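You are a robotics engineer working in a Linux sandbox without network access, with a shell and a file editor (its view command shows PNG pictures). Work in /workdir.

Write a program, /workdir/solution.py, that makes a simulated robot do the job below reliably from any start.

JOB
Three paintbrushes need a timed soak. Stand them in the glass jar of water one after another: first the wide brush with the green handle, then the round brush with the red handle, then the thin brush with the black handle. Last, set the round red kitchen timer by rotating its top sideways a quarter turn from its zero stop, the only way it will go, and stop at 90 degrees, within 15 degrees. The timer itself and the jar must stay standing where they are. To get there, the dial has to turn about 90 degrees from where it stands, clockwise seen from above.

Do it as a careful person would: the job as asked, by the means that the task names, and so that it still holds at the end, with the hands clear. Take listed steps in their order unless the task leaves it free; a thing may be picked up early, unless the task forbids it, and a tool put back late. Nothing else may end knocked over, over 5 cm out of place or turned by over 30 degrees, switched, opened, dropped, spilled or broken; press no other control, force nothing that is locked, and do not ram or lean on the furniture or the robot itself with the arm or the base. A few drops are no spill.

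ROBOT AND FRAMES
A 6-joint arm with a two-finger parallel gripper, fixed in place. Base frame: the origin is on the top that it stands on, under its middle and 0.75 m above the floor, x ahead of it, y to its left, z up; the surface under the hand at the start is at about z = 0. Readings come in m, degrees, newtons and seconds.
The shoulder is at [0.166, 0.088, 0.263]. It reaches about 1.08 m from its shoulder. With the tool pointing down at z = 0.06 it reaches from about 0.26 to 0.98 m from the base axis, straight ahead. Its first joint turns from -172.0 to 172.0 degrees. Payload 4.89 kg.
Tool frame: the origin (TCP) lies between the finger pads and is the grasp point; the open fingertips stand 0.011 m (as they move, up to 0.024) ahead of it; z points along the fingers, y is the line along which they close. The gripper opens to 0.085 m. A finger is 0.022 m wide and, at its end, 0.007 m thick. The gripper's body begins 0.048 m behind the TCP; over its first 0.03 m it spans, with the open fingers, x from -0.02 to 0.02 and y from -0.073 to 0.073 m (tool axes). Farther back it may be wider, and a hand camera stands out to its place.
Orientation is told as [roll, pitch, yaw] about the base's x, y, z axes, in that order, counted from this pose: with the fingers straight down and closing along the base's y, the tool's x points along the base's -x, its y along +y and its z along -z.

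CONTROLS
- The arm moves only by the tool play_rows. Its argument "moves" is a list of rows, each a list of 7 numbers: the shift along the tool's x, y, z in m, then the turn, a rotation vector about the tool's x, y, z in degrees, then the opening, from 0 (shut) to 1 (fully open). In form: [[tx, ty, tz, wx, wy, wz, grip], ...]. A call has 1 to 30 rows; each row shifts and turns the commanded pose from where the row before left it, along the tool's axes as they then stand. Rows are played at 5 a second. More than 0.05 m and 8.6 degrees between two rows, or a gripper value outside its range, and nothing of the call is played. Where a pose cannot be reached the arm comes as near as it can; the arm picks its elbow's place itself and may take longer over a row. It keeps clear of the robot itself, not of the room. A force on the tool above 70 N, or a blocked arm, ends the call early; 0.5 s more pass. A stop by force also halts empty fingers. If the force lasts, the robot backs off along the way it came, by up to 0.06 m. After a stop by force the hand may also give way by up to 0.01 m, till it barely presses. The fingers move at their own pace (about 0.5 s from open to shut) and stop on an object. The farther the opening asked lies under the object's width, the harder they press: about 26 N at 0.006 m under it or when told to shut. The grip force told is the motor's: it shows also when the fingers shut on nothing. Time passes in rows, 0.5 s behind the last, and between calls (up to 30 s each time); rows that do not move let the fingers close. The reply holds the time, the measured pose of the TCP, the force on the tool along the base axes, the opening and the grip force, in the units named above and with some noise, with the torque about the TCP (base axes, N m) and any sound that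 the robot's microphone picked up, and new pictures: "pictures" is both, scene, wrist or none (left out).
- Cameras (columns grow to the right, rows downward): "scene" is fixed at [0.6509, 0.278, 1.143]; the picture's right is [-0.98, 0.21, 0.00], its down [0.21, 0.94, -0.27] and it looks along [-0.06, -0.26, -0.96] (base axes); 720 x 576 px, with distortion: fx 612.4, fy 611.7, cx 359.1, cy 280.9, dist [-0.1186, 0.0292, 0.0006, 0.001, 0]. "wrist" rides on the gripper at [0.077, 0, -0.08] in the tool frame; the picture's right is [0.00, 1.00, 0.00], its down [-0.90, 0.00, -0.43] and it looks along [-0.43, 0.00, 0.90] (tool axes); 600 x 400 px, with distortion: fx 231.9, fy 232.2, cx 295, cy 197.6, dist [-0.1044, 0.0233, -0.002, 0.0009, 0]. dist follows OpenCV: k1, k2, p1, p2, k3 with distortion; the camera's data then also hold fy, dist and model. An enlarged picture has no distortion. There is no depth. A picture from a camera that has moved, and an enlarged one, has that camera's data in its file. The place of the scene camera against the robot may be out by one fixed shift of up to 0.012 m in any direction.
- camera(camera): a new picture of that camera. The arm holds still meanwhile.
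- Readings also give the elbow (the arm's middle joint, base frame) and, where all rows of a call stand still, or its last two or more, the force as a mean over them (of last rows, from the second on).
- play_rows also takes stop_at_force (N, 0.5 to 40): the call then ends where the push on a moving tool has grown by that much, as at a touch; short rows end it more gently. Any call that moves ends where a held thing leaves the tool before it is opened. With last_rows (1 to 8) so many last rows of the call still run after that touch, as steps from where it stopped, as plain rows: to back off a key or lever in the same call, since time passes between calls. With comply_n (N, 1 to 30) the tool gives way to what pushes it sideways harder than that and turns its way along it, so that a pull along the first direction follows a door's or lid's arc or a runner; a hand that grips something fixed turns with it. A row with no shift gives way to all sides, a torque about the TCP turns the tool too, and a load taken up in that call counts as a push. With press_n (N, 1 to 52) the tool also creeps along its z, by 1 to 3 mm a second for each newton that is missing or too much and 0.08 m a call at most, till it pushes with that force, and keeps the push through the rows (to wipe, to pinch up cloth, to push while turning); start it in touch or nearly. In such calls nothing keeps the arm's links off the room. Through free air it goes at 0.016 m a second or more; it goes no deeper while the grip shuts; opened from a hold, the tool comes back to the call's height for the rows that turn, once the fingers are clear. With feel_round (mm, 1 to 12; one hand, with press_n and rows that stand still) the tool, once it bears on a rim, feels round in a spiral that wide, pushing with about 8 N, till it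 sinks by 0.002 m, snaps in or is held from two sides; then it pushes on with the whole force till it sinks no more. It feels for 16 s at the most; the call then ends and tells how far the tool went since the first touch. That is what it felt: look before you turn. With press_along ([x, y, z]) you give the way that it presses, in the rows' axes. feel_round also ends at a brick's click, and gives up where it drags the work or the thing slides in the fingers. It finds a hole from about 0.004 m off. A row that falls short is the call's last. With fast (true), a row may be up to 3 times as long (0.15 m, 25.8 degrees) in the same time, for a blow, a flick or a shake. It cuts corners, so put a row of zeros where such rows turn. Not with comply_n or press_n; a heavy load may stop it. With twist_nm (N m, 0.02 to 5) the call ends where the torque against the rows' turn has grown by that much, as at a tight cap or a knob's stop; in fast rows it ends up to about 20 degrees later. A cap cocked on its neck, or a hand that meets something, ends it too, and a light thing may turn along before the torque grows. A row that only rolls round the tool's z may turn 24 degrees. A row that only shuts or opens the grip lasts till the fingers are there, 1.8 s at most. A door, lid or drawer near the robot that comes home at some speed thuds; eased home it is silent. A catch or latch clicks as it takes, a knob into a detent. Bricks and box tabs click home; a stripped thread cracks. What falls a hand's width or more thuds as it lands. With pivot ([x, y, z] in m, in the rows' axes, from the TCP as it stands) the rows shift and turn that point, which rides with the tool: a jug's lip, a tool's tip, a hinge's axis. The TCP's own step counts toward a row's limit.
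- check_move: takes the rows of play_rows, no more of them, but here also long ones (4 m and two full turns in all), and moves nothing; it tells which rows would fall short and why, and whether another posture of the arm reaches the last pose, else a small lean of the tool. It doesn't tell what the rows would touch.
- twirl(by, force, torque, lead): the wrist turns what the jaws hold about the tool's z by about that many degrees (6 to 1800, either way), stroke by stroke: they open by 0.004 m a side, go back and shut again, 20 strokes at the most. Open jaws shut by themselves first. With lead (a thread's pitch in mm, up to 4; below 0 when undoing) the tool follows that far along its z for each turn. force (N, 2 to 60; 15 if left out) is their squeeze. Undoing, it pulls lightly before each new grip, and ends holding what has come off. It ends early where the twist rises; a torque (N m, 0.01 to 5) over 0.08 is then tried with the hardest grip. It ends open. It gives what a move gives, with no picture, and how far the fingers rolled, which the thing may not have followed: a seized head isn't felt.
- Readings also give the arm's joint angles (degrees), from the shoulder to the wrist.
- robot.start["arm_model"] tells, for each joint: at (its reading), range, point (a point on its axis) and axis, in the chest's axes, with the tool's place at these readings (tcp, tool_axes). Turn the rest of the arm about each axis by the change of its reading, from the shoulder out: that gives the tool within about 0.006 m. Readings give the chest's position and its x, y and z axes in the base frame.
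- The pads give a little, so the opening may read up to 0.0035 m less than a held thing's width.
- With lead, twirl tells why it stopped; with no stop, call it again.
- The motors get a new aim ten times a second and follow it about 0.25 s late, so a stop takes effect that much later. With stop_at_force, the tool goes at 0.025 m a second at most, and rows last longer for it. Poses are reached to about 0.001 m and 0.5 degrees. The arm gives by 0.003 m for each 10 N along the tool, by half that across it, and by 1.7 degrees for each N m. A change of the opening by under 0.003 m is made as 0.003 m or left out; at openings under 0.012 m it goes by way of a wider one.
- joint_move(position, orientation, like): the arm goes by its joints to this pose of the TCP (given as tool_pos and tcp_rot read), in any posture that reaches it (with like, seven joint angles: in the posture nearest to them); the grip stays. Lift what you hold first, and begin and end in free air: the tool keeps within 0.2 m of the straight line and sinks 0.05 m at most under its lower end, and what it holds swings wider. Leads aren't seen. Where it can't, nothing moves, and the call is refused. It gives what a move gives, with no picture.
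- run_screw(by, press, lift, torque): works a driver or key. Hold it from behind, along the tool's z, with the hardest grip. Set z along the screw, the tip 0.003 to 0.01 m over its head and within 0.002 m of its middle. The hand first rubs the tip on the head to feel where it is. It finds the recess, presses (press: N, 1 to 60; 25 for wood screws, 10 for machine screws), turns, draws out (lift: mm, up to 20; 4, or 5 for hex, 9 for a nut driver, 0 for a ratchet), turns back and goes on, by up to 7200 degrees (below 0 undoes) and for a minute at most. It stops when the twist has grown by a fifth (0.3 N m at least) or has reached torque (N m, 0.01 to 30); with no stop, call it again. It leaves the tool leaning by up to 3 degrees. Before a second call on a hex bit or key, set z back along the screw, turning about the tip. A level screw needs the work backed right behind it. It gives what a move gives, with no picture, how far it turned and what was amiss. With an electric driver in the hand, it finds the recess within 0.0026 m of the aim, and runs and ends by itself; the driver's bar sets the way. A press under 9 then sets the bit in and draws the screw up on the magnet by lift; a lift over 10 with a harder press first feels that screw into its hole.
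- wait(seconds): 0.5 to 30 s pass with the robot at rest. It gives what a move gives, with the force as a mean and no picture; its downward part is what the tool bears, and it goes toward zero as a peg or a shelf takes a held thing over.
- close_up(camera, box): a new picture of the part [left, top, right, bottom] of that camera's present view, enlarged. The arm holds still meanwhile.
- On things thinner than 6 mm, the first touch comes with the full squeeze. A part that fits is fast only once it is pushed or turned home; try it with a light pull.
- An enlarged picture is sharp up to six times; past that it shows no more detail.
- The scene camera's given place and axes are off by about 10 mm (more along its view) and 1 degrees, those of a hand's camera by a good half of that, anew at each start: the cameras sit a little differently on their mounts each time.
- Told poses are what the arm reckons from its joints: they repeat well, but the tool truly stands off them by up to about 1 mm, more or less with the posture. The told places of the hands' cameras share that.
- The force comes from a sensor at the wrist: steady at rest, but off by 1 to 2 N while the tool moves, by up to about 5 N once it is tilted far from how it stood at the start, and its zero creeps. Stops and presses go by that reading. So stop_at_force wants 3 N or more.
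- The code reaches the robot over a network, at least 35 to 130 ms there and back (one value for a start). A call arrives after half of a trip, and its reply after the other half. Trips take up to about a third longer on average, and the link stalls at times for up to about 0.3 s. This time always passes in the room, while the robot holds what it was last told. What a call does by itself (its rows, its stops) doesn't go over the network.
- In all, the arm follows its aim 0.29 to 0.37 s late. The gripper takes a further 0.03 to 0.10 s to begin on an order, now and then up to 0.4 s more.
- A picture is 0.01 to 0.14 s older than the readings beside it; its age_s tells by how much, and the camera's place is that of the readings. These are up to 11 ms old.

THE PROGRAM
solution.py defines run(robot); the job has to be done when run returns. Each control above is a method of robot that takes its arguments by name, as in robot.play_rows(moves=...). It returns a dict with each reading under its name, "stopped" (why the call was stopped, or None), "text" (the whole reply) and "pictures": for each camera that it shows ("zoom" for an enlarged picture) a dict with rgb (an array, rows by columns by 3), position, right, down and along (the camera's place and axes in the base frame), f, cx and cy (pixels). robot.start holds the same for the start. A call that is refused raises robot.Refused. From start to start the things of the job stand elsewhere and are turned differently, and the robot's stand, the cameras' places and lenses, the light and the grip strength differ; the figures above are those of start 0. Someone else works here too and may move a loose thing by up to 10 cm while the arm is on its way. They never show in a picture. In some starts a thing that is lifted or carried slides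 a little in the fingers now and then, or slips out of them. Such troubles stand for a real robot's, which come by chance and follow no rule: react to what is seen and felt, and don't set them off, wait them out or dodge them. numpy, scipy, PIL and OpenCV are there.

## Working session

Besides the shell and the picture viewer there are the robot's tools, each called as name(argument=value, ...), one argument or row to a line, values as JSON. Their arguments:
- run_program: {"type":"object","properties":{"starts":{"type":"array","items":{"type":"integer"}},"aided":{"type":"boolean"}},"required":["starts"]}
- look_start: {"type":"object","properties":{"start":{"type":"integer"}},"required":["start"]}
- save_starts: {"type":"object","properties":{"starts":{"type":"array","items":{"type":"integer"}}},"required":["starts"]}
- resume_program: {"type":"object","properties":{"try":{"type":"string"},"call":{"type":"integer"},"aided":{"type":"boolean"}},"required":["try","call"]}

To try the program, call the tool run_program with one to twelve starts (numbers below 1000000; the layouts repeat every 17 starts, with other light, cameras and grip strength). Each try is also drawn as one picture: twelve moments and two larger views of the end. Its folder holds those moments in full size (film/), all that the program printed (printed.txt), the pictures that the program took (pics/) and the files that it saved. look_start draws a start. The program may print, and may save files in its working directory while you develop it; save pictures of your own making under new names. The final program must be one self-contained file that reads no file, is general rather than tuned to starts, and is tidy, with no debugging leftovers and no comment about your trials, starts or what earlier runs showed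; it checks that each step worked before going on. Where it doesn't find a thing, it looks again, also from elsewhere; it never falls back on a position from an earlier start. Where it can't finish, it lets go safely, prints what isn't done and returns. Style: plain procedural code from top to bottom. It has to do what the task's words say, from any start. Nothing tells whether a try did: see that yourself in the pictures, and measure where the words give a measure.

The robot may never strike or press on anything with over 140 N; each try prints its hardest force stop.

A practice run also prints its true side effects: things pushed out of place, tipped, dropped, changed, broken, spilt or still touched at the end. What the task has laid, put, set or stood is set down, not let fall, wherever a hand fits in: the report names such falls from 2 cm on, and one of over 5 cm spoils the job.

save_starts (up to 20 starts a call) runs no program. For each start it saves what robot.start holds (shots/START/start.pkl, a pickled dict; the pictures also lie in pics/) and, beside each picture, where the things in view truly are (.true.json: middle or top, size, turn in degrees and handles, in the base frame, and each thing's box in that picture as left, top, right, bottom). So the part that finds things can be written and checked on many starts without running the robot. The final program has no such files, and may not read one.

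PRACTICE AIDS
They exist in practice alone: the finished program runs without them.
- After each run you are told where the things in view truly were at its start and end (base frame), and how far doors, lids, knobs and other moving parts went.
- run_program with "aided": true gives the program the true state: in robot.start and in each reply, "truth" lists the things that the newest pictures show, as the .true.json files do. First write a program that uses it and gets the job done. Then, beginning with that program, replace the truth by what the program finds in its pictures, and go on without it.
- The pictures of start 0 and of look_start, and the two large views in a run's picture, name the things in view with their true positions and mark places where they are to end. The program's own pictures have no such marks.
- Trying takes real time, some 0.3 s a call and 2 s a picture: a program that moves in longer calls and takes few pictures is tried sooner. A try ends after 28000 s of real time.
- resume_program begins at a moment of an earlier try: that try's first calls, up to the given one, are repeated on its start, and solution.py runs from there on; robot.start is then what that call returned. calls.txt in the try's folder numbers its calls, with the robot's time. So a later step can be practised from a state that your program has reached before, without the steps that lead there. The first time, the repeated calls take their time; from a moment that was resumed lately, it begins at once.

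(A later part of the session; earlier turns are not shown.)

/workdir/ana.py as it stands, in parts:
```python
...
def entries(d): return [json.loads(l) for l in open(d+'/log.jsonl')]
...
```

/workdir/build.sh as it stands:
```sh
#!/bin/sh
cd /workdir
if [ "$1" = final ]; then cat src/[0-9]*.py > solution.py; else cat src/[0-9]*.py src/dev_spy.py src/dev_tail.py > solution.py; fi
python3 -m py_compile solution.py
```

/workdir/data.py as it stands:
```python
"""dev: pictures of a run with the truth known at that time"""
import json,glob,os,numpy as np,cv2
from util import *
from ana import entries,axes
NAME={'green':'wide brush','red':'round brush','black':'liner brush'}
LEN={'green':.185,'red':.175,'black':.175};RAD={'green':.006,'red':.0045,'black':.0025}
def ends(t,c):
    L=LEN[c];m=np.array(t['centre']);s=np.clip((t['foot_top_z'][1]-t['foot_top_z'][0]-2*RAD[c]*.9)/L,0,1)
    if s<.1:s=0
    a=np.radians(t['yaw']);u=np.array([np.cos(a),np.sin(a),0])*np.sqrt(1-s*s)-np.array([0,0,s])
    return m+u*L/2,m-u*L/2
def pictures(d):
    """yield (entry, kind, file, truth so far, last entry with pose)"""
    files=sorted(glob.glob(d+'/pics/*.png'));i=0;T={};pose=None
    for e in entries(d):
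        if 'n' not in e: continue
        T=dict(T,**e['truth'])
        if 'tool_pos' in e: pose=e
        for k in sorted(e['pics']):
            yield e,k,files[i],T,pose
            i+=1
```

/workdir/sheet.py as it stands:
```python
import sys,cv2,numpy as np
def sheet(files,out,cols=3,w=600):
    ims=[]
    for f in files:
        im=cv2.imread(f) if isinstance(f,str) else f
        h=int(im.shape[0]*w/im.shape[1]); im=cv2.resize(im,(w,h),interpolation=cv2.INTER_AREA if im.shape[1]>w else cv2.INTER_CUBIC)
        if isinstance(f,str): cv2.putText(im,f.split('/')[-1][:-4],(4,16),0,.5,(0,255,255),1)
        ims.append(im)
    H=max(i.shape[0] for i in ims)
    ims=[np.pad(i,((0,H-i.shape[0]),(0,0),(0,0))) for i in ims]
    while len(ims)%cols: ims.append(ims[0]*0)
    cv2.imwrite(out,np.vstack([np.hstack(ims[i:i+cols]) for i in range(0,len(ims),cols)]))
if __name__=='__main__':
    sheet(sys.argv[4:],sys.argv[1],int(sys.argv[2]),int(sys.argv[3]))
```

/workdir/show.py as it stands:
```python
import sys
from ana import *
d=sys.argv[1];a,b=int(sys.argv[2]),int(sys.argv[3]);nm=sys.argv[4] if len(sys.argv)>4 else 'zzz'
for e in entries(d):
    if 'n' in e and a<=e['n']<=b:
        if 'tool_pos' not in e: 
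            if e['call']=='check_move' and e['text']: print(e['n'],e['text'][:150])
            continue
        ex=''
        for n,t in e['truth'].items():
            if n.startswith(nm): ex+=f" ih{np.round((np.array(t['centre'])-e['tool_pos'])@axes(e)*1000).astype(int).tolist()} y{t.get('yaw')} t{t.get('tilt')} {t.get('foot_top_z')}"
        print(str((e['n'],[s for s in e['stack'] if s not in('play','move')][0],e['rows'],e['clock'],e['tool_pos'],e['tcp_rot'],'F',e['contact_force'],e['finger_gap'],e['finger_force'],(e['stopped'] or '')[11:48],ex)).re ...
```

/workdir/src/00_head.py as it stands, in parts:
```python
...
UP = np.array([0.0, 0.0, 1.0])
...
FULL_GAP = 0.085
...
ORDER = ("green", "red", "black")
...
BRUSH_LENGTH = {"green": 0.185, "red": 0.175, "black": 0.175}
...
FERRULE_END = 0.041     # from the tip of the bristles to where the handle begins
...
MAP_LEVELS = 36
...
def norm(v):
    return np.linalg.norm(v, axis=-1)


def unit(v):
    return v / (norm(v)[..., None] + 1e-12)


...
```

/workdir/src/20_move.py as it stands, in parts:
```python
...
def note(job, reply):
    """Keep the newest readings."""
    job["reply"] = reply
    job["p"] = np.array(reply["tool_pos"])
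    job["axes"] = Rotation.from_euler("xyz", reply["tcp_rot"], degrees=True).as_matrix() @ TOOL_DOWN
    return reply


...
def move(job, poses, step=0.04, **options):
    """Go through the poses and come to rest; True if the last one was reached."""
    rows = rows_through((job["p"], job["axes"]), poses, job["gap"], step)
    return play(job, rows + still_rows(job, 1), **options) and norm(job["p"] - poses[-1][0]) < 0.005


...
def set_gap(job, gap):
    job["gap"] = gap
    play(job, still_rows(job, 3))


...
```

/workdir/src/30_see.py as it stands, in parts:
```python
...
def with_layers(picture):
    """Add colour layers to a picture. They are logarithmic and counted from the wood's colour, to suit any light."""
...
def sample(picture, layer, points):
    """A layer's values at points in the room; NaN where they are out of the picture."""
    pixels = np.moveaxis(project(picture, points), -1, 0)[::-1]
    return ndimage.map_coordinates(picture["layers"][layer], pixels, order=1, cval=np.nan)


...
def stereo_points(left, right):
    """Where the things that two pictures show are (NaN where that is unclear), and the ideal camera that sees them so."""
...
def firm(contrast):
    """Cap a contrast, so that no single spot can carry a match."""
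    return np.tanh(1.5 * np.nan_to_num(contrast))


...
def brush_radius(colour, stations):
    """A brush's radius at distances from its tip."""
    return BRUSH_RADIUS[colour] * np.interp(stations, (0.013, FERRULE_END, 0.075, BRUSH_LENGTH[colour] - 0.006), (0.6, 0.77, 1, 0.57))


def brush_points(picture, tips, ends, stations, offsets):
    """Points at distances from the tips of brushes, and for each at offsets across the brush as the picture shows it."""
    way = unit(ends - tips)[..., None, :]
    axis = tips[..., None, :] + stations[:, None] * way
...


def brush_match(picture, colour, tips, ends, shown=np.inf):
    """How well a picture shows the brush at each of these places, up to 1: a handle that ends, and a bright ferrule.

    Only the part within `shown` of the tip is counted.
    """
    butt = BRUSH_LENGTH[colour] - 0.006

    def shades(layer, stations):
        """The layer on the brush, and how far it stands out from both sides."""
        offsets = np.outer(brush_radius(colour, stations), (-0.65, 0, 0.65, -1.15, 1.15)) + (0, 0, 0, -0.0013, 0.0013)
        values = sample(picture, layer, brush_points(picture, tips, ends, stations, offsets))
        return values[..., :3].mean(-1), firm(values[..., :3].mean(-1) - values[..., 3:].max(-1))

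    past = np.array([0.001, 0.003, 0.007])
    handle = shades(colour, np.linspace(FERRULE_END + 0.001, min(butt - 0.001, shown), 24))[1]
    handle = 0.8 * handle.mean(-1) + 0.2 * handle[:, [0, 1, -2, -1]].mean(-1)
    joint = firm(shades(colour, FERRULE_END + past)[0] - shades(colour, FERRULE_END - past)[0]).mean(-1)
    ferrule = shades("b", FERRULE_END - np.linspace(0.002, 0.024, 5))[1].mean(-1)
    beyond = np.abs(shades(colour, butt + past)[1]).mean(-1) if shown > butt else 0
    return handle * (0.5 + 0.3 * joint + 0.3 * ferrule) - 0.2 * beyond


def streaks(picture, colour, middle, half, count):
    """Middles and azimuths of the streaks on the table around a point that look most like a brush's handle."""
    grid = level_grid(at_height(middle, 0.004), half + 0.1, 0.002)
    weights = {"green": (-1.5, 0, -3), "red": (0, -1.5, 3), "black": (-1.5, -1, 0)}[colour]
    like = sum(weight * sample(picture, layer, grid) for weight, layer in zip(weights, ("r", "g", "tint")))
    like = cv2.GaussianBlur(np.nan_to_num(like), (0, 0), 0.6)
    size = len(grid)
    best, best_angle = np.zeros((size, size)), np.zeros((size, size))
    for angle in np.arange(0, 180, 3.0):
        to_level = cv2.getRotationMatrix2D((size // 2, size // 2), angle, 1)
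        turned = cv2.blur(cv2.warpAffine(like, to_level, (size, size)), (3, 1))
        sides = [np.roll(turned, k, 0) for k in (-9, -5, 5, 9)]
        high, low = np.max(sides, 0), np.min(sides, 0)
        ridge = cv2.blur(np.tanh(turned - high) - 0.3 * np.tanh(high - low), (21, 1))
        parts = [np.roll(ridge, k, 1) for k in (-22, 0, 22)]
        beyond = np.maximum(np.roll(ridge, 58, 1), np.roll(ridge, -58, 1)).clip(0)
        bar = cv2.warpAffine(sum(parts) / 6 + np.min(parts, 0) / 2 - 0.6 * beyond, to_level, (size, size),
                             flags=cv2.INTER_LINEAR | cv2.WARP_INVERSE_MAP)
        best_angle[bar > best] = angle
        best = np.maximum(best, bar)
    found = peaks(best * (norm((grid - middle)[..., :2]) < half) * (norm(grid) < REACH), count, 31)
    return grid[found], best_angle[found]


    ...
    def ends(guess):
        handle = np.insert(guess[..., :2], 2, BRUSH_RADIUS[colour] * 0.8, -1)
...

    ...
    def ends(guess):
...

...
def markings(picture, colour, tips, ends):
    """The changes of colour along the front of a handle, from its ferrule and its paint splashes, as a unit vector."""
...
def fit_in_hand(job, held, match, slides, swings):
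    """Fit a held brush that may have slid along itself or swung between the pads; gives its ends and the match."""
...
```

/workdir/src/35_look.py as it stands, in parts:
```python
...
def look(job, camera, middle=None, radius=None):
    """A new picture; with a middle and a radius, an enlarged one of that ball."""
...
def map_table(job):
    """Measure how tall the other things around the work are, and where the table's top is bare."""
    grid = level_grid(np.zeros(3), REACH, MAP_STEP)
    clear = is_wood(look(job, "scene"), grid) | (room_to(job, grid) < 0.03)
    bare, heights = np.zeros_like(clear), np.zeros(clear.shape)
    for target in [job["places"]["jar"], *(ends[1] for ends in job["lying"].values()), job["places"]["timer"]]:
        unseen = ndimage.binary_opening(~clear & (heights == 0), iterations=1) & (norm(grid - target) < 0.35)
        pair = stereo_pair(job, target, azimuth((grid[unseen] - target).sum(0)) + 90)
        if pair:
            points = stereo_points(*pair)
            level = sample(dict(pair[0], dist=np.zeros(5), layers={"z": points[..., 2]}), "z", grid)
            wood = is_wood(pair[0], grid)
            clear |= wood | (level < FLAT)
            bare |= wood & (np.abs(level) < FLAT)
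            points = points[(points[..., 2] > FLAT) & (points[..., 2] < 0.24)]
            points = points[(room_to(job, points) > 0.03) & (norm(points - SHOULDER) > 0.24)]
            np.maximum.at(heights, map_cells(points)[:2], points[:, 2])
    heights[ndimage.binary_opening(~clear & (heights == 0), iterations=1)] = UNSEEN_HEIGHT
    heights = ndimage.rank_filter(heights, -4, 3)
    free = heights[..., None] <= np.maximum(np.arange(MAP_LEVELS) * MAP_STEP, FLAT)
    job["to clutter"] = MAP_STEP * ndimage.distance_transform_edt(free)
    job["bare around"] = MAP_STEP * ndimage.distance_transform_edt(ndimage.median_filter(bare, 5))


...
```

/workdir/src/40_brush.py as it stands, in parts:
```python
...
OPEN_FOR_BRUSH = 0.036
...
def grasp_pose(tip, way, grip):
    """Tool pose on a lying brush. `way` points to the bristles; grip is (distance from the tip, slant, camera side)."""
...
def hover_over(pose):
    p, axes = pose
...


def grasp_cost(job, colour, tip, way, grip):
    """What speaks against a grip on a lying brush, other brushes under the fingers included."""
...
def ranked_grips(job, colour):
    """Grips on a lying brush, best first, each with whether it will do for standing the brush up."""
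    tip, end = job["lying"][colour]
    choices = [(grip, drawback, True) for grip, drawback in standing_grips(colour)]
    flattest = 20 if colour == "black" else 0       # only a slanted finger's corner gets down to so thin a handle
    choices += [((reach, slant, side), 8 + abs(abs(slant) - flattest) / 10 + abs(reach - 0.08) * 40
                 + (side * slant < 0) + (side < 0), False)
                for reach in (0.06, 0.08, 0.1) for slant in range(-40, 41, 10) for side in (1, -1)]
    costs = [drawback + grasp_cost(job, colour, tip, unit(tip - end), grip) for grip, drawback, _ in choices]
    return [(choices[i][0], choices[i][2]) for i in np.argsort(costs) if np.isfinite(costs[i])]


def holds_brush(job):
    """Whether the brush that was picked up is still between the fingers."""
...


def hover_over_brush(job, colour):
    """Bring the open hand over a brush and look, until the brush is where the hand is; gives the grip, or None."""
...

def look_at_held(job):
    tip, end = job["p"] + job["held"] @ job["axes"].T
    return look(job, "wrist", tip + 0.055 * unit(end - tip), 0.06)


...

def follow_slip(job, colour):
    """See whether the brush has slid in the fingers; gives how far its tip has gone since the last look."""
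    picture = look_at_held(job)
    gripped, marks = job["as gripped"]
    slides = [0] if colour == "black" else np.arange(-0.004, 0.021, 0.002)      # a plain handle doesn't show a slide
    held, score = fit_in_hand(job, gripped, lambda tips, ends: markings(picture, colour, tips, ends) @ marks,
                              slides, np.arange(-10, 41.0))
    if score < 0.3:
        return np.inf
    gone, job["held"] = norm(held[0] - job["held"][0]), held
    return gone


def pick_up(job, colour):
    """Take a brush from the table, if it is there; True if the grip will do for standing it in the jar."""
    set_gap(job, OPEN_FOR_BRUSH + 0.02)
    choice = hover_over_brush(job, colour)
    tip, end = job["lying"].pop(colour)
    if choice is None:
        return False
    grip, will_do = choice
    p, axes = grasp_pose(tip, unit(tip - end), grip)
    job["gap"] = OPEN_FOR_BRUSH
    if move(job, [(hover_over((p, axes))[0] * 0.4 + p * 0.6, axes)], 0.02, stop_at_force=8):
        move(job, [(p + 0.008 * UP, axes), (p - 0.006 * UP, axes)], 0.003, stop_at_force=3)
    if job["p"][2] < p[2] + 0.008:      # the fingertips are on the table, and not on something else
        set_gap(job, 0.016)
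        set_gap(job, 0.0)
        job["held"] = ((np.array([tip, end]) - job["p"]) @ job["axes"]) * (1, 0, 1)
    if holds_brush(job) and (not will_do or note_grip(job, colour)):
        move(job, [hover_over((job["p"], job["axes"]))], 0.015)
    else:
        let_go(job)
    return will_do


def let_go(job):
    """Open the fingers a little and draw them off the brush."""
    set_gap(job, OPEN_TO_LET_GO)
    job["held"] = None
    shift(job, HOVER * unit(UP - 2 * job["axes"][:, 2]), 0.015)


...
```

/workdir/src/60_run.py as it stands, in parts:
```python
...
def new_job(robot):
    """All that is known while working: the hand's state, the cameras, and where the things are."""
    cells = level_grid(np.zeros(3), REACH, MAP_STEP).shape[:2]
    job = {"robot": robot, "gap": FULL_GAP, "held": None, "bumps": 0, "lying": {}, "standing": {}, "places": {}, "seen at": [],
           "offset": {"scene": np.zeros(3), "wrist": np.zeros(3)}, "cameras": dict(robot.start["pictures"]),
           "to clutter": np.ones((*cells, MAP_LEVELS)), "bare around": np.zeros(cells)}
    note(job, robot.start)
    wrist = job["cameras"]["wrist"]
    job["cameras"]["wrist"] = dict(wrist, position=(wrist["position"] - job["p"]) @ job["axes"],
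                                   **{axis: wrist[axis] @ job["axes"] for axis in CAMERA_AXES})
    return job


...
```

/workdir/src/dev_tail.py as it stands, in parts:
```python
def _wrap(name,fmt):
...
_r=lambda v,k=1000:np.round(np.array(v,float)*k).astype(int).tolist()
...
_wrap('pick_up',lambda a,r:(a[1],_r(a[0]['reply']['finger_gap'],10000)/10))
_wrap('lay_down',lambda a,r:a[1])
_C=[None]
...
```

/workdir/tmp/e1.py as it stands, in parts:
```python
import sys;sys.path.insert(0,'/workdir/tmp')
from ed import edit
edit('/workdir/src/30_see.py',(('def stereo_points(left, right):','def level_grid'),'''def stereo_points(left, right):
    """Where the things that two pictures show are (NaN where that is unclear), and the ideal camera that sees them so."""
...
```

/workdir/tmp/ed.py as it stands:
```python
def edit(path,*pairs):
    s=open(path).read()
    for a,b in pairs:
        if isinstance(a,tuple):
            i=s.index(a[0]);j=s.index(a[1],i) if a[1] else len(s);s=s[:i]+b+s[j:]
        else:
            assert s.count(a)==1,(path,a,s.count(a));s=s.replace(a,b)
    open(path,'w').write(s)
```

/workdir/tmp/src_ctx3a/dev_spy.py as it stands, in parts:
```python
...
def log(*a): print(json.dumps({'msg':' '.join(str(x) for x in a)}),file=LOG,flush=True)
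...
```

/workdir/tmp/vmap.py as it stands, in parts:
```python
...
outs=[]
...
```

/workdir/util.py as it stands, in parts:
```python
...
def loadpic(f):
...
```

```bash
cd /workdir && cat > tmp/e2.py <<'E'
import sys;sys.path.insert(0,'/workdir/tmp')
from ed import edit
edit('/workdir/src/30_see.py',(('def brush_match(','def streaks'),'''def shades(picture, layer, colour, tips, ends, stations):
    """A layer's values along brushes, and how far they stand out from both sides."""
    offsets = np.outer(brush_radius(colour, stations), (-0.65, 0, 0.65, -1.15, 1.15)) + (0, 0, 0, -0.0013, 0.0013)
    values = sample(picture, layer, brush_points(picture, tips, ends, stations, offsets))
    return values[..., :3].mean(-1), firm(values[..., :3].mean(-1) - values[..., 3:].max(-1))


def brush_match(picture, colour, tips, ends, shown=np.inf):
    """How well a picture shows the brush at each of these places, up to 1: a handle that ends, and a bright ferrule.

    Only the part within `shown` of the tip is counted.
    """
    def paint(stations):
        return shades(picture, colour, colour, tips, ends, stations)

    butt = BRUSH_LENGTH[colour] - 0.006
    past = np.array([0.001, 0.003, 0.007])
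    metal = FERRULE_END - np.linspace(0.002, 0.024, 5)
    handle = paint(np.linspace(FERRULE_END + 0.001, min(butt - 0.001, shown), 24))[1]
    handle = 0.8 * handle.mean(-1) + 0.2 * handle[:, [0, 1, -2, -1]].mean(-1)
    joint = firm(paint(FERRULE_END + past)[0] - paint(FERRULE_END - past)[0]).mean(-1)
    ferrule = (shades(picture, "b", colour, tips, ends, metal)[1] - paint(metal)[1].clip(0)).mean(-1)
    beyond = np.abs(paint(butt + past)[1]).mean(-1) if shown > butt else 0
    return handle * (0.5 + 0.3 * joint + 0.3 * ferrule) - 0.2 * beyond


'''))
edit('/workdir/src/35_look.py',('''            points = stereo_points(*pair)
            level = sample(dict(pair[0], dist=np.zeros(5), layers={"z": points[..., 2]}), "z", grid)
''','''            points, camera = stereo_points(*pair)
            level = sample(dict(camera, layers={"z": points[..., 2]}), "z", grid)
'''))
edit('/workdir/src/40_brush.py',
('''    costs = [drawback + grasp_cost(job, colour, tip, unit(tip - end), grip) for grip, drawback, _ in choices]
''','''    costs = [drawback + grasp_cost(job, colour, tip, unit(tip - end), grip) + (grip == job["last grip"])
             for grip, drawback, _ in choices]
'''),
(('def look_at_held','def follow_slip'),'''def between_fingers(job, colour, tip, end, reach):
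    """Whether the brush still lies about midway between the open fingers."""
    asides = np.linspace(-0.006, 0.006, 25)[:, None] * job["axes"][:, 1]
    stations = reach + np.linspace(-0.015, 0.015, 11)
    return shades(look(job, "wrist"), colour, colour, tip + asides, end + asides, stations)[1].mean(-1).max() > 0.25


def look_at_held(job):
    tip, end = job["p"] + job["held"] @ job["axes"].T
    return look(job, "wrist", tip + 0.055 * unit(end - tip), 0.06)


def note_grip(job, colour, sure):
    """See exactly how the brush lies in the shut hand, and note its markings; False if it isn't held as planned."""
    picture = look_at_held(job)
    held, score = fit_in_hand(job, job["held"], lambda tips, ends: brush_match(picture, colour, tips, ends, 0.09),
                              np.arange(-0.06, 0.06, 0.002), [0])
    if score > 0.35 and norm(held[0] - job["held"][0]) < 0.012:
        job["held"] = held
    elif not sure:
        return False
    job["as gripped"] = job["held"], markings(picture, colour, *(job["p"] + job["held"] @ job["axes"].T))
    return True


'''),
(('def pick_up','def let_go'),'''def pick_up(job, colour):
    """Take a brush from the table, if it is there; True if the grip will do for standing it in the jar."""
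    set_gap(job, OPEN_FOR_BRUSH + 0.02)
    choice = hover_over_brush(job, colour)
    tip, end = ends = job["lying"].pop(colour)
    if choice is None:
        return False
    grip, will_do = choice
    sure = norm(ends - job["last seen"]).max() < 0.008      # it has been found lying just so twice
    job["last seen"], job["last grip"] = ends, grip
    p, axes = grasp_pose(tip, unit(tip - end), grip)
    job["gap"] = OPEN_FOR_BRUSH
    if move(job, [(hover_over((p, axes))[0] * 0.4 + p * 0.6, axes)], 0.02, stop_at_force=8):
        move(job, [(p + 0.008 * UP, axes), (p - 0.006 * UP, axes)], 0.003, stop_at_force=3)
    on_table = job["p"][2] < p[2] + 0.008
    if on_table and (sure or between_fingers(job, colour, tip, end, grip[0])):
        set_gap(job, 0.016)
        set_gap(job, 0.0)
        job["held"] = ((ends - job["p"]) @ job["axes"]) * (1, 0, 1)
    if holds_brush(job) and (not will_do or note_grip(job, colour, sure)):
        job["last grip"] = None
        move(job, [hover_over((job["p"], job["axes"]))], 0.015)
    else:
        let_go(job)
    return will_do


'''))
edit('/workdir/src/60_run.py',(('    job = {"robot"','    note(job, robot.start)'),'''    job = {"robot": robot, "gap": FULL_GAP, "held": None, "bumps": 0,
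           "cameras": dict(robot.start["pictures"]), "offset": {"scene": np.zeros(3), "wrist": np.zeros(3)},
           "lying": {}, "standing": {}, "places": {}, "seen at": [], "last seen": np.zeros(3), "last grip": None,
           "to clutter": np.ones((*cells, MAP_LEVELS)), "bare around": np.zeros(cells)}
'''))
edit('/workdir/src/dev_tail.py',("_wrap('lay_down'","""_sh=shades
def shades(*a):
    r=_sh(*a)
    if sys._getframe(1).f_code.co_name=='between_fingers': log('btw',_r(r[1].mean(-1).max(),100),int(r[1].mean(-1).argmax()-12)/2)
    return r
_wrap('lay_down'"""))
E
python3 tmp/e2.py && ./build.sh && cat > tmp/t_ng.py <<'E'
import sys,glob;sys.path.insert(0,'/workdir')
from lib import *
import data,util
from ana import entries,axes as AX
for d in sys.argv[1:]:
    m=[e['msg'] for e in entries(d) if e.get('msg','').startswith('calibrate')][0];off=np.array(eval(m[10:])[0])/1000;n=0
    for e,k,f,T,pose in data.pictures(d):
        if 'note_grip' in e['stack'] and n<4:
            n+=1;p=np.array(pose['tool_pos']);a=AX(pose);c=util.loadpic(f);c['position']=c['position']+a@off;c=with_layers(c)
            col=min(ORDER,key=lambda c:norm(np.array(T[data.NAME[c]]['centre'])-p));held=(np.array(data.ends(T[data.NAME[col]],col))-p)@a*(1,0,1)
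            out=[]
            for sl in(np.arange(-.01,.011,.002),np.arange(-.06,-.012,.002),np.arange(.014,.06,.002)):
                h,s=fit_in_hand({'p':p,'axes':a},held,lambda t,e:brush_match(c,col,t,e,.09),sl,[0]);out.append((round(norm(h[0]-held[0])*1000),round(s,2)))
            print(d,col,out)
E
python3 tmp/t_ng.py runs/016_*
```

```text
runs/016_start3 green [(5, np.float32(0.88)), (39, np.float32(0.79)), (17, np.float32(0.33))]
runs/016_start3 red [(2, np.float32(0.75)), (19, np.float32(0.61)), (17, np.float32(0.29))]
runs/016_start3 black [(3, np.float32(0.89)), (14, np.float32(0.55)), (15, np.float32(0.36))]
runs/016_start9 green [(2, np.float32(1.0)), (14, np.float32(0.64)), (18, np.float32(0.37))]
runs/016_start9 red [(2, np.float32(0.8)), (38, np.float32(0.71)), (16, np.float32(0.36))]
runs/016_start9 red [(1, np.float32(0.8)), (38, np.float32(0.71)), (17, np.float32(0.31))]
runs/016_start9 red [(2, np.float32(0.79)), (38, np.float32(0.71)), (16, np.float32(0.34))]
```

```bash
cd /workdir && cat > tmp/e3.py <<'E'
import sys;sys.path.insert(0,'/workdir/tmp')
from ed import edit
edit('/workdir/src/40_brush.py',(('    picture = look_at_held(job)\n    held, score = fit_in_hand(job, job["held"]','    if score > 0.35'),'''    picture = look_at_held(job)
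    planned = job["p"] + job["axes"] @ job["held"][0]

    def match(tips, ends):      # a splash of paint can pass for the ferrule's edge, so the planned place is preferred
        return brush_match(picture, colour, tips, ends, 0.09) - 0.15 * (norm(tips - planned) > 0.012)

    held, score = fit_in_hand(job, job["held"], match, np.arange(-0.06, 0.06, 0.002), [0])
'''))
E
python3 tmp/e3.py && ./build.sh
```

```text
(no output)
```

run_program(
  starts=[9,2,5,15],
  aided=true,
)

```text
start 9: the program ran to its end; ended at 446 s after 242 calls; force stops 0; side effects: none; picture: runs/017_start9/film.png
truly, at the start (base frame, m): wide brush middle [0.578, -0.431, 0.006], turned -58.0 degrees; rinse jar middle [0.405, -0.47, 0.046], turned -134.0 degrees; round brush middle [0.423, -0.62, 0.004], turned 58.0 degrees; liner brush middle [0.753, -0.54, 0.002], turned 171.0 degrees; dial middle [0.45, -0.233, 0.048], turned to 0.0 degrees (shut 0.0, open 355.0); kitchen timer middle [0.45, -0.233, 0.017], turned 125.0 degrees; wheel head middle [0.166, -0.428, 0.039], turned to -0.0 degrees (shut 0.0, open 360.0)
truly, at the end (base frame, m): wide brush middle [0.423, -0.466, 0.082], turned -161.0 degrees; rinse jar middle [0.405, -0.47, 0.046], turned -134.0 degrees; round brush middle [0.418, -0.456, 0.078], turned -168.0 degrees; liner brush middle [0.427, -0.477, 0.079], turned -152.0 degrees; dial middle [0.45, -0.234, 0.048], turned to 89.4 degrees (shut 0.0, open 355.0); gesso pump middle [0.301, -0.738, 0.173], slid to -0.0 (shut 0.0, open 0.013); practice canvas board middle [0.297, -0.559, 0.002], turned 139.0 degrees; wheel head middle [0.166, -0.428, 0.039], turned to -0.0 degrees (shut 0.0, open 360.0); gesso cup middle [0.467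, -0.707, 0.021], turned 135.0 degrees; kitchen timer middle [0.45, -0.234, 0.017], turned 125.0 degrees; gesso bottle middle [0.293, -0.746, 0.07], turned 135.0 degrees; black-tipped pen middle [0.137, -0.575, 0.005], turned -50.0 degrees; mixing cup middle [0.4, -0.781, 0.021], turned 135.0 degrees; black-tipped pen cap middle [0.101, -0.533, 0.005], turned -51.0 degrees; stirring stick middle [0.157, -0.664, 0.003], turned -42.0 degrees
truly, parts that move: dial turns from 0 (shut) to 355 (open) degrees: 0 at the start, 0 to 92.5 on the way, 89.4 at the end; wheel head turns from 0 (shut) to 360 (open) degrees: -0 at the start, -0 to -0 on the way, -0 at the end; gesso pump slides from 0 (shut) to 13 (open) mm: -0 at the start, -0 to -0 on the way, -0 at the end; mixer cup slides from 0 (shut) to 4 (open) mm: -0 at the start, -0 to -0 on the way, -0 at the end; mixer power button slides from 0 (shut) to 2 (open) mm: -0 at the start, -0 to -0 on the way, -0 at the end; dryer dial turns from 0 (shut) to 180 (open) degrees: 0 at the start, 0 to 0 on the way, 0 at the end; dryer drawer slides from 0 (shut) to 205 (open) mm: -0 at the start, -0 to -0 on the way, -0 at the end
Done: three brushes soak and the timer is set.

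start 2: the program ran to its end; ended at 336 s after 205 calls; force stops 0; side effects: none; picture: runs/017_start2/film.png
truly, at the start (base frame, m): wide brush middle [0.396, 0.514, 0.006], turned -123.0 degrees; rinse jar middle [0.313, 0.186, 0.046], turned 90.0 degrees; round brush middle [0.759, 0.672, 0.004], turned 87.0 degrees; liner brush middle [0.642, 0.446, 0.002], turned 62.0 degrees; dial middle [0.206, 0.244, 0.048], turned to 0.0 degrees (shut 0.0, open 355.0); kitchen timer middle [0.206, 0.244, 0.017], turned 43.0 degrees
truly, at the end (base frame, m): wide brush middle [0.314, 0.168, 0.082], turned 90.0 degrees; rinse jar middle [0.313, 0.186, 0.046], turned 90.0 degrees; round brush middle [0.303, 0.169, 0.079], turned 97.0 degrees; liner brush middle [0.325, 0.168, 0.078], turned 84.0 degrees; dial middle [0.206, 0.244, 0.048], turned to 90.6 degrees (shut 0.0, open 355.0); kitchen timer middle [0.206, 0.244, 0.017], turned 43.0 degrees; wheel head middle [0.463, 0.131, 0.039], turned to -0.0 degrees (shut 0.0, open 360.0); half-done ring painting middle [0.286, 0.018, 0.002], turned -141.0 degrees; black-tipped pen cap middle [0.568, 0.065, 0.005], turned 39.0 degrees; practice canvas board middle [0.594, 0.262, 0.002], turned -131.0 degrees; spoilt index card middle [0.245, -0.109, 0.001], its own corners [[0.174, -0.088, 0.0], [0.26, -0.181, 0.0], [0.316, -0.129, 0.0], [0.229, -0.037, 0.001]], 100% lying open; sponge middle [0.552, -0.028, 0.016]; black-tipped pen middle [0.61, 0.102, 0.005], turned 40.0 degrees
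truly, parts that move: dial turns from 0 (shut) to 355 (open) degrees: 0 at the start, 0 to 92.9 on the way, 90.6 at the end; wheel head turns from 0 (shut) to 360 (open) degrees: -0 at the start, -0 to -0 on the way, -0 at the end; tool drawer slides from 0 (shut) to 300 (open) mm: 0 at the start, 0 to 0 on the way, 0 at the end; gesso pump slides from 0 (shut) to 13 (open) mm: -0 at the start, -0 to -0 on the way, -0 at the end; mixer cup slides from 0 (shut) to 4 (open) mm: -0 at the start, -0 to -0 on the way, -0 at the end; mixer power button slides from 0 (shut) to 2 (open) mm: -0 at the start, -0 to -0 on the way, -0 at the end; dryer drawer slides from 0 (shut) to 205 (open) mm: -0 at the start, -0 to -0 on the way, -0 at the end
Done: three brushes soak and the timer is set.

start 5: the program ran to its end; ended at 473 s after 246 calls; force stops 2, the hardest at 70 N; side effects: none; picture: runs/017_start5/film.png
truly, at the start (base frame, m): wide brush middle [0.607, 0.095, 0.006], turned 10.0 degrees; rinse jar middle [0.506, -0.055, 0.046], turned 139.0 degrees; round brush middle [1.033, 0.026, 0.004], turned -168.0 degrees; liner brush middle [0.611, -0.03, 0.002], turned -95.0 degrees; dial middle [0.182, -0.06, 0.048], turned to 0.0 degrees (shut 0.0, open 355.0); gesso pump middle [0.735, -0.359, 0.173], slid to -0.0 (shut 0.0, open 0.013); wheel head middle [0.42, -0.235, 0.039], turned to -0.0 degrees (shut 0.0, open 360.0); black-tipped pen middle [0.503, -0.359, 0.005], turned -5.0 degrees; practice canvas board middle [0.605, -0.235, 0.002], turned -176.0 degrees; black-tipped pen cap middle [0.448, -0.356, 0.005], turned -6.0 degrees; gesso bottle middle [0.735, -0.37, 0.07], turned -180.0 degrees; stirring stick middle [0.58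, -0.408, 0.003], turned 3.0 degrees; white paint pot lid middle [0.52, -0.475, 0.029], turned -180.0 degrees; sponge middle [0.37, -0.41, 0.016]; white paint pot middle [0.52, -0.475, 0.016], turned -180.0 degrees; orange paint pot lid middle [0.595, -0.495, 0.029], turned -180.0 degrees
truly, at the end (base frame, m): wide brush middle [0.503, -0.073, 0.082], turned 84.0 degrees; rinse jar middle [0.506, -0.055, 0.046], turned 139.0 degrees; round brush middle [0.515, -0.073, 0.079], turned 74.0 degrees; liner brush middle [0.493, -0.071, 0.077], turned 88.0 degrees; dial middle [0.182, -0.06, 0.048], turned to 89.3 degrees (shut 0.0, open 355.0); wheel head middle [0.42, -0.235, 0.039], turned to -0.0 degrees (shut 0.0, open 360.0); practice canvas board middle [0.605, -0.235, 0.002], turned -176.0 degrees; gesso pump middle [0.735, -0.359, 0.173], slid to -0.0 (shut 0.0, open 0.013); black-tipped pen cap middle [0.448, -0.356, 0.005], turned -6.0 degrees; black-tipped pen middle [0.503, -0.359, 0.005], turned -5.0 degrees; kitchen timer middle [0.182, -0.06, 0.017], turned -26.0 degrees; half-done ring painting middle [0.215, -0.19, 0.002], turned 174.0 degrees; gesso bottle middle [0.735, -0.37, 0.07], turned -180.0 degrees
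truly, parts that move: dial turns from 0 (shut) to 355 (open) degrees: 0 at the start, 0 to 91.6 on the way, 89.3 at the end; gesso pump slides from 0 (shut) to 13 (open) mm: -0 at the start, -0 to -0 on the way, -0 at the end; wheel head turns from 0 (shut) to 360 (open) degrees: -0 at the start, -0 to -0 on the way, -0 at the end; dryer drawer slides from 0 (shut) to 205 (open) mm: -0 at the start, -0 to -0 on the way, -0 at the end; black paint flip lid turns from 0 (shut) to 150 (open) degrees: -0 at the start, -0 to -0 on the way, -0 at the end; white paint flip lid turns from 0 (shut) to 150 (open) degrees: -0 at the start, -0 to -0 on the way, -0 at the end
Done: three brushes soak and the timer is set.

start 15: the program ran to its end; ended at 275 s after 156 calls; force stops 0; side effects: none; picture: runs/017_start15/film.png
truly, at the start (base frame, m): wide brush middle [0.304, -0.296, 0.006], turned 42.0 degrees; rinse jar middle [0.343, -0.445, 0.046], turned 158.0 degrees; round brush middle [0.139, -0.303, 0.004], turned 76.0 degrees; liner brush middle [0.223, -0.128, 0.002], turned -68.0 degrees; dial middle [0.556, -0.732, 0.048], turned to 0.0 degrees (shut 0.0, open 355.0); gesso pump middle [0.441, -0.004, 0.173], slid to -0.0 (shut 0.0, open 0.013); gesso bottle middle [0.449, 0.004, 0.07], turned -45.0 degrees; blue paint pot lid middle [0.573, 0.036, 0.029], turned -45.0 degrees; orange paint pot lid middle [0.636, -0.007, 0.029], turned -45.0 degrees; green paint flip lid middle [0.707, 0.075, 0.099], turned to -0.0 degrees (shut 0.0, open 150.0); orange paint flip lid middle [0.673, 0.113, 0.099], turned to -0.0 degrees (shut 0.0, open 150.0); stirring stick middle [0.586, -0.079, 0.003], turned 138.0 degrees; white paint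 pot lid middle [0.675, -0.074, 0.029], turned -45.0 degrees; purple paint flip lid middle [0.737, 0.049, 0.099], turned to -0.0 degrees (shut 0.0, open 150.0); green paint bottle cap middle [0.707, 0.075, 0.087], turned -70.0 degrees; blue paint flip lid middle [0.635, 0.147, 0.099], turned to -0.0 degrees (shut 0.0, open 150.0)
truly, at the end (base frame, m): wide brush middle [0.333, -0.461, 0.082], turned 48.0 degrees; rinse jar middle [0.343, -0.445, 0.046], turned 158.0 degrees; round brush middle [0.326, -0.451, 0.078], turned 54.0 degrees; liner brush middle [0.182, -0.165, 0.002], turned -76.0 degrees; dial middle [0.556, -0.732, 0.048], turned to 0.0 degrees (shut 0.0, open 355.0); gesso pump middle [0.441, -0.004, 0.173], slid to -0.0 (shut 0.0, open 0.013); gesso cup middle [0.276, -0.035, 0.021], turned -45.0 degrees; gesso bottle middle [0.449, 0.004, 0.07], turned -45.0 degrees; mixing cup middle [0.343, 0.039, 0.021], turned -45.0 degrees; practice canvas board middle [0.446, -0.184, 0.002], turned -41.0 degrees; paint rag middle [0.14, 0.097, 0.001], its own corners [[0.027, 0.079, 0.001], [0.16, -0.012, 0.003], [0.252, 0.114, 0.003], [0.122, 0.209, 0.001]], 100% lying open
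truly, parts that move: dial turns from 0 (shut) to 355 (open) degrees: 0 at the start, 0 to 0 on the way, 0 at the end; gesso pump slides from 0 (shut) to 13 (open) mm: -0 at the start, -0 to -0 on the way, -0 at the end; green paint flip lid turns from 0 (shut) to 150 (open) degrees: -0 at the start, -0 to -0 on the way, -0 at the end; orange paint flip lid turns from 0 (shut) to 150 (open) degrees: -0 at the start, -0 to -0 on the way, -0 at the end; purple paint flip lid turns from 0 (shut) to 150 (open) degrees: -0 at the start, -0 to -0 on the way, -0 at the end; blue paint flip lid turns from 0 (shut) to 150 (open) degrees: -0 at the start, -0 to -0 on the way, -0 at the end; wheel head turns from 0 (shut) to 360 (open) degrees: -0 at the start, -0 to -0 on the way, -0 at the end; dryer drawer slides from 0 (shut) to 205 (open) mm: -0 at the start, -0 to -0 on the way, -0 at the end
Stopped: the thin black brush is out of reach.
Not done: the thin black brush is not in the jar; the timer is not set.
```

```bash
cd /workdir && python3 ana.py '-+side|search \(.\w+., .scene., True|ranked_en' runs/017_* | cut -c1-3000; python3 tmp/vmap.py runs/017_start15 runs/017_start5
```

```text
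017_start15 rej 0 cal [2,-1,-2],[9,4,0],1;hov G,80,0,-1,F,2;btw 91 0.0;pick G,12.0;lay_down G;hov G,138,30,1,T,3;btw 76 -0.5;held 89,[0,1,0],2;pick G,8.8;held 85,[1,0,0],2;st G,44,[1,1];hov R,128,35,1,T,1;btw 75 -0.5;held 85,[1,0,0],1;pick R,6.5;held 86,[0,-1,2],3;st G,36,[1,2];st R,51,[3,3];hov B,60,-20,-1,F,3;<143 [pick_up,soak] MOVED liner [-41,-37,0] dist 0.08>;btw -2 -2.5;pick B,28.0;search B,scene,F,None;locate B,T
017_start2 rej 16 cal [-5,-5,4],[-3,-4,0],0;hov G,60,0,1,F,3;btw 89 1.0;pick G,11.5;lay_down G;hov G,138,30,1,T,2;btw 81 0.0;held 89,[0,-1,0],1;pick G,8.8;held 81,[1,1,0],1;st G,49,[2,3];hov R,128,20,1,T,2;btw 82 0.5;held 74,[0,0,0],1;pick R,6.3;held 89,[1,0,0],1;st G,45,[2,3];st R,42,[3,3];hov B,128,30,1,T,2;btw 73 0.0;held 81,[-1,2,-1],3;pick B,3.5;held 68,[2,0,-3],3;st G,46,[3,4];st R,44,[3,3];st B,40,[2,2];side 12,2.1;side 162,0.9;read_timer 314,313,20;twist_dial 93;side 179,0.6;read_timer 313,41,12;dial_angle 92,93,92.2;st G,47,[5,5];st R,43,[2,2];st B,40,[2,5]
017_start5 rej 10 cal [-4,0,6],[1,-7,0],1;hov G,138,30,1,T,1;<56 [pick_up,soak] MOVED wide  [54,14,0] dist 0.13>;btw 1 -2.0;pick G,27.9;locate G,T;hov G,80,0,-1,F,2;btw 90 0.5;pick G,11.7;lay_down G;hov G,138,30,1,T,2;btw 90 0.5;held 88,[-2,-1,-1],2;pick G,8.8;held 84,[1,0,1],2;st G,51,[3,5];hov R,80,-10,1,F,4;btw 44 0.5;pick R,8.8;[124 [lay_down,soak] stopped in row 9: the force on the tool passed its limit at 70 N (the readings are from af];lay_down R;hov R,128,30,1,T,2;btw 89 0.0;[136 [set_gap,pick_up] stopped in row 1: the force on the tool passed its limit at 70 N (the readings are from af];held 76,[-1,0,0],2;pick R,6.4;held 89,[1,-2,2],1;st G,50,[5,5];st R,48,[2,2];hov B,128,30,1,T,0;btw 54 0.0;held 83,[-2,3,-1],2;pick B,3.5;held 65,[0,0,0],2;st G,53,[5,9];st R,46,[2,1];st B,34,[3,7];side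 14,0.9;side None;side 123,1.5;read_timer 246,244,11;twist_dial 46;twist_dial 47;side 182,1.0;read_timer 243,153,12;dial_angle 90,93,90.7;st G,52,[6,6];st R,49,[3,2];st B,36,[3,3]
017_start9 rej 1 cal [-4,-3,9],[-2,9,0],0;hov G,138,30,1,T,3;btw 83 0.0;held 95,[1,1,0],2;pick G,9.0;held 83,[0,0,1],1;st G,35,[5,3];hov R,60,0,1,F,1;btw 58 0.0;pick R,8.3;lay_down R;hov R,128,30,1,T,2;btw 83 -0.5;held 85,[1,1,0],1;pick R,6.4;held 92,[1,1,1],2;st G,33,[5,4];st R,47,[2,2];hov B,128,20,1,T,200;btw 89 -0.5;held 62,[-8,0,-3],16;[146 [pick_up,soak] stopped in row 5: the held thing left the tool; the commanded pose is now the measured one];<146 pick_up SLIP liner [14,0,30]>[-5,0,98] z0.002 g0.0>;pick B,0.0;search B,scene,F,None;search B,scene,F,None;search B,wrist,T,1;locate B,T;hov B,80,-20,-1,F,2;btw 90 -0.5;pick B,4.8;lay_down B;hov B,128,30,1,T,1;btw 86 0.0;held 76,[-1,-1,0],2;pick B,3.5;held 82,[0,2,0],2;st G,40,[4,5];st R,48,[2,2];st B,53,[1,1];side 10,0.6;side 5,0.8;side 174,0.7;read_timer 35,35,25;twist_dial 93;side 175,0.4;read_timer 35,124,13;dial_angle 91,93,91.0;st G,41,[2,2];st R,47,[2,2];st B,42,[2,2]
```

View /workdir/tmp/map.png

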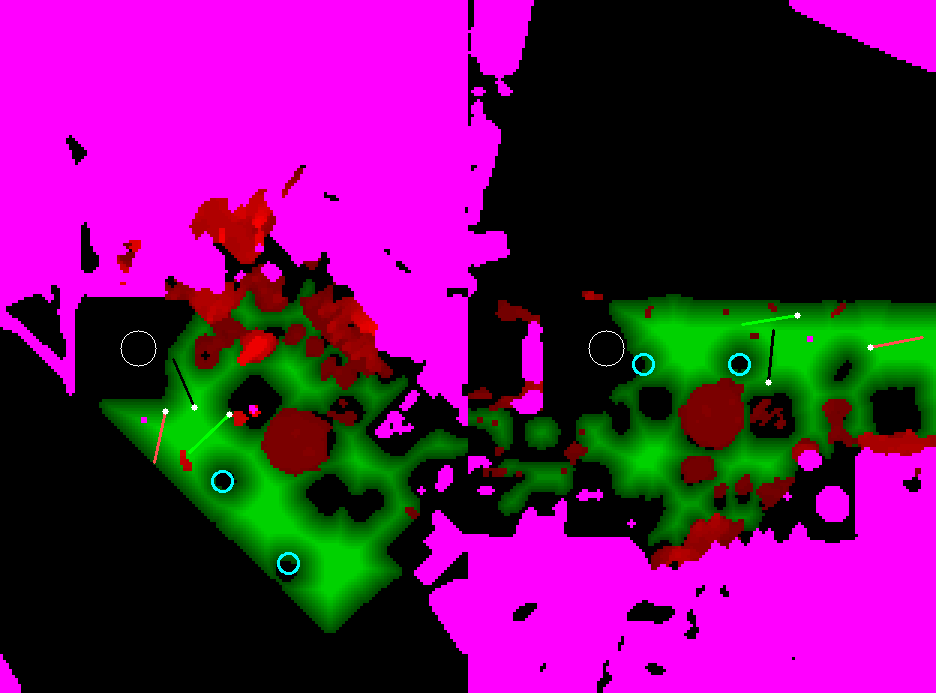

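```bash
cd /workdir && python3 - <<'E'
import data
from ana import entries
for e,k,f,T,pose in data.pictures('runs/017_start9'):
    if e['n']<12 or 135<e['n']<147: print(e['n'],[s for s in e['stack'] if s not in('g','look')][:2],f[-14:],end='; ')
print()
for e in entries('runs/017_start9')[:40]:
    if 'msg' in e and 'black' in e['msg']: print(e['msg'])
E
python3 show.py runs/017_start5 121 137 round
```

```text
0 ['run'] /000_scene.png; 0 ['run'] /000_wrist.png; 1 ['search', 'survey'] s/001_zoom.png; 2 ['search', 'survey'] s/002_zoom.png; 3 ['search', 'survey'] s/003_zoom.png; 4 ['search', 'survey'] s/004_zoom.png; 5 ['search', 'survey'] s/005_zoom.png; 6 ['search', 'survey'] s/006_zoom.png; 7 ['search', 'survey'] s/007_zoom.png; 8 ['search', 'survey'] s/009_zoom.png; 9 ['search', 'survey'] s/010_zoom.png; 10 ['search', 'survey'] s/012_zoom.png; 11 ['search', 'survey'] s/013_zoom.png; 136 ['hover_over_brush', 'pick_up'] /162_wrist.png; 139 ['hover_over_brush', 'pick_up'] /165_wrist.png; 142 ['between_fingers', 'pick_up'] /168_wrist.png; 145 ['look_at_held', 'note_grip'] s/171_zoom.png; 
finds ('black', [18, 15, 12, 10])
finds ('black', [17, 4])
finds ('black', [21, 12])
finds ('black', [68])
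search ('black', 'scene', True, 16)
(122,follow,29,243.7,[0.3952,0.0281,0.1025],[0.0,-9.9,-104.8],F,[-0.2,-1.0,0.6],0.0088,35.8,, ih[-5,0,23] y75.0 t10 [0.074,0.087])
(123,lay_down,13,247.1,[0.3929,0.0205,0.046],[0.0,-9.9,-105.3],F,[-0.2,-0.8,0.9],0.0088,35.3,, ih[-4,0,23] y75.0 t10 [0.018,0.031])
(124,lay_down,10,249.6,[0.394,0.0213,0.0259],[-0.1,-9.9,-105.3],F,[-0.7,-0.3,2.8],0.0088,36.0,row 9: the force on the tool passed i, ih[-5,0,23] y75.0 t10 [-0.002,0.011])
(125,shift,2,250.8,[0.3938,0.0212,0.0277],[0.0,-9.9,-105.3],F,[-0.1,-1.0,0.3],0.0088,36.1,, ih[-5,0,23] y75.0 t10 [0.0,0.013])
(126,set_gap,3,252.4,[0.3938,0.0212,0.0277],[0.0,-9.9,-105.3],F,[-0.1,-1.1,0.3],0.0275,0.0,, ih[-4,-1,25] y75.0 t8 [-0.003,0.011])
(127,shift,6,254.4,[0.396,0.0299,0.1021],[0.0,-9.9,-105.3],F,[-0.2,-0.9,-0.2],0.0275,0.0,, ih[0,0,100] y75.0 t8 [-0.003,0.011])
(128,set_gap,3,256.0,[0.3961,0.0298,0.102],[0.0,-9.9,-105.3],F,[-0.3,-0.9,0.1],0.0563,0.0,, ih[0,0,100] y75.0 t8 [-0.003,0.011])
(130,follow,8,258.7,[0.3715,-0.0583,0.0999],[0.2,30.0,-104.7],F,[-1.9,2.7,-0.3],0.0563,0.0,, ih[16,0,120] y75.0 t8 [-0.003,0.011])
(132,pick_up,4,262.5,[0.376,-0.0449,0.0562],[0.1,29.9,-105.2],F,[-1.8,1.8,-0.1],0.0363,0.0,, ih[26,-1,75] y75.0 t8 [-0.003,0.011])
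(133,pick_up,14,265.9,[0.3779,-0.0382,0.0253],[0.0,30.0,-105.2],F,[-1.6,2.4,0.7],0.0363,0.3,row 14: the force on the tool changed, ih[35,-1,45] y75.0 t8 [-0.003,0.011])
(135,set_gap,3,267.7,[0.3777,-0.0387,0.0266],[0.0,29.9,-105.2],F,[-3.2,0.8,6.7],0.0156,0.1,, ih[35,-1,46] y75.0 t8 [-0.003,0.011])
(136,set_gap,3,268.6,[0.3778,-0.0385,0.0268],[0.0,29.8,-105.1],F,[-1.3,1.5,0.2],0.0064,35.2,row 1: the force on the tool passed i, ih[35,0,46] y75.0 t11 [-0.003,0.011])
```

```bash
cd /workdir && python3 - <<'E'
from ana import entries
E=entries('runs/017_start9');n=0
for e in E:
    n=e.get('n',n)
    if 130<n<147 and 'msg' in e: print(n,e['msg'])
    if 130<n<147 and 'liner brush' in e.get('truth',{}): print(n,e['truth']['liner brush']['centre'],e['truth']['liner brush']['yaw'])
E
python3 sheet.py tmp/s.png 2 750 runs/017_start9/pics/162_wrist.png runs/017_start9/pics/165_wrist.png runs/017_start9/pics/168_wrist.png runs/017_start9/pics/171_zoom.png
```

```text
131 [0.753, -0.54, 0.002] 171.0
131 finds ('jar', [73, 73, 15])
131 look_down_at ('jar', 1)
131 standing_brush ('green', 33, [5, 4])
131 standing_brush ('red', 47, [2, 2])
132 [0.753, -0.54, 0.002] 171.0
133 [0.753, -0.54, 0.002] 171.0
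134 [0.753, -0.54, 0.002] 171.0
135 [0.753, -0.54, 0.002] 171.0
136 [0.753, -0.54, 0.002] 171.0
136 finds ('black', [33, 6, 3, 1])
137 [0.753, -0.54, 0.002] 171.0
138 [0.753, -0.54, 0.002] 171.0
139 [0.753, -0.54, 0.002] 171.0
139 finds ('black', [34, 11, 3, 1])
139 hover_over_brush ('black', (128, (20, 1), True), 200)
140 [0.753, -0.54, 0.002] 171.0
141 [0.753, -0.54, 0.002] 171.0
142 [0.753, -0.54, 0.002] 171.0
142 btw 89 -0.5
143 [0.753, -0.54, 0.002] 171.0
144 [0.753, -0.541, 0.003] 172.0
145 [0.753, -0.541, 0.003] 172.0
145 fit_in_hand (62, [-8, 0, -3], 16)
146 [0.747, -0.54, 0.002] 173.0
146 pick_up ('black', 0.0)
```

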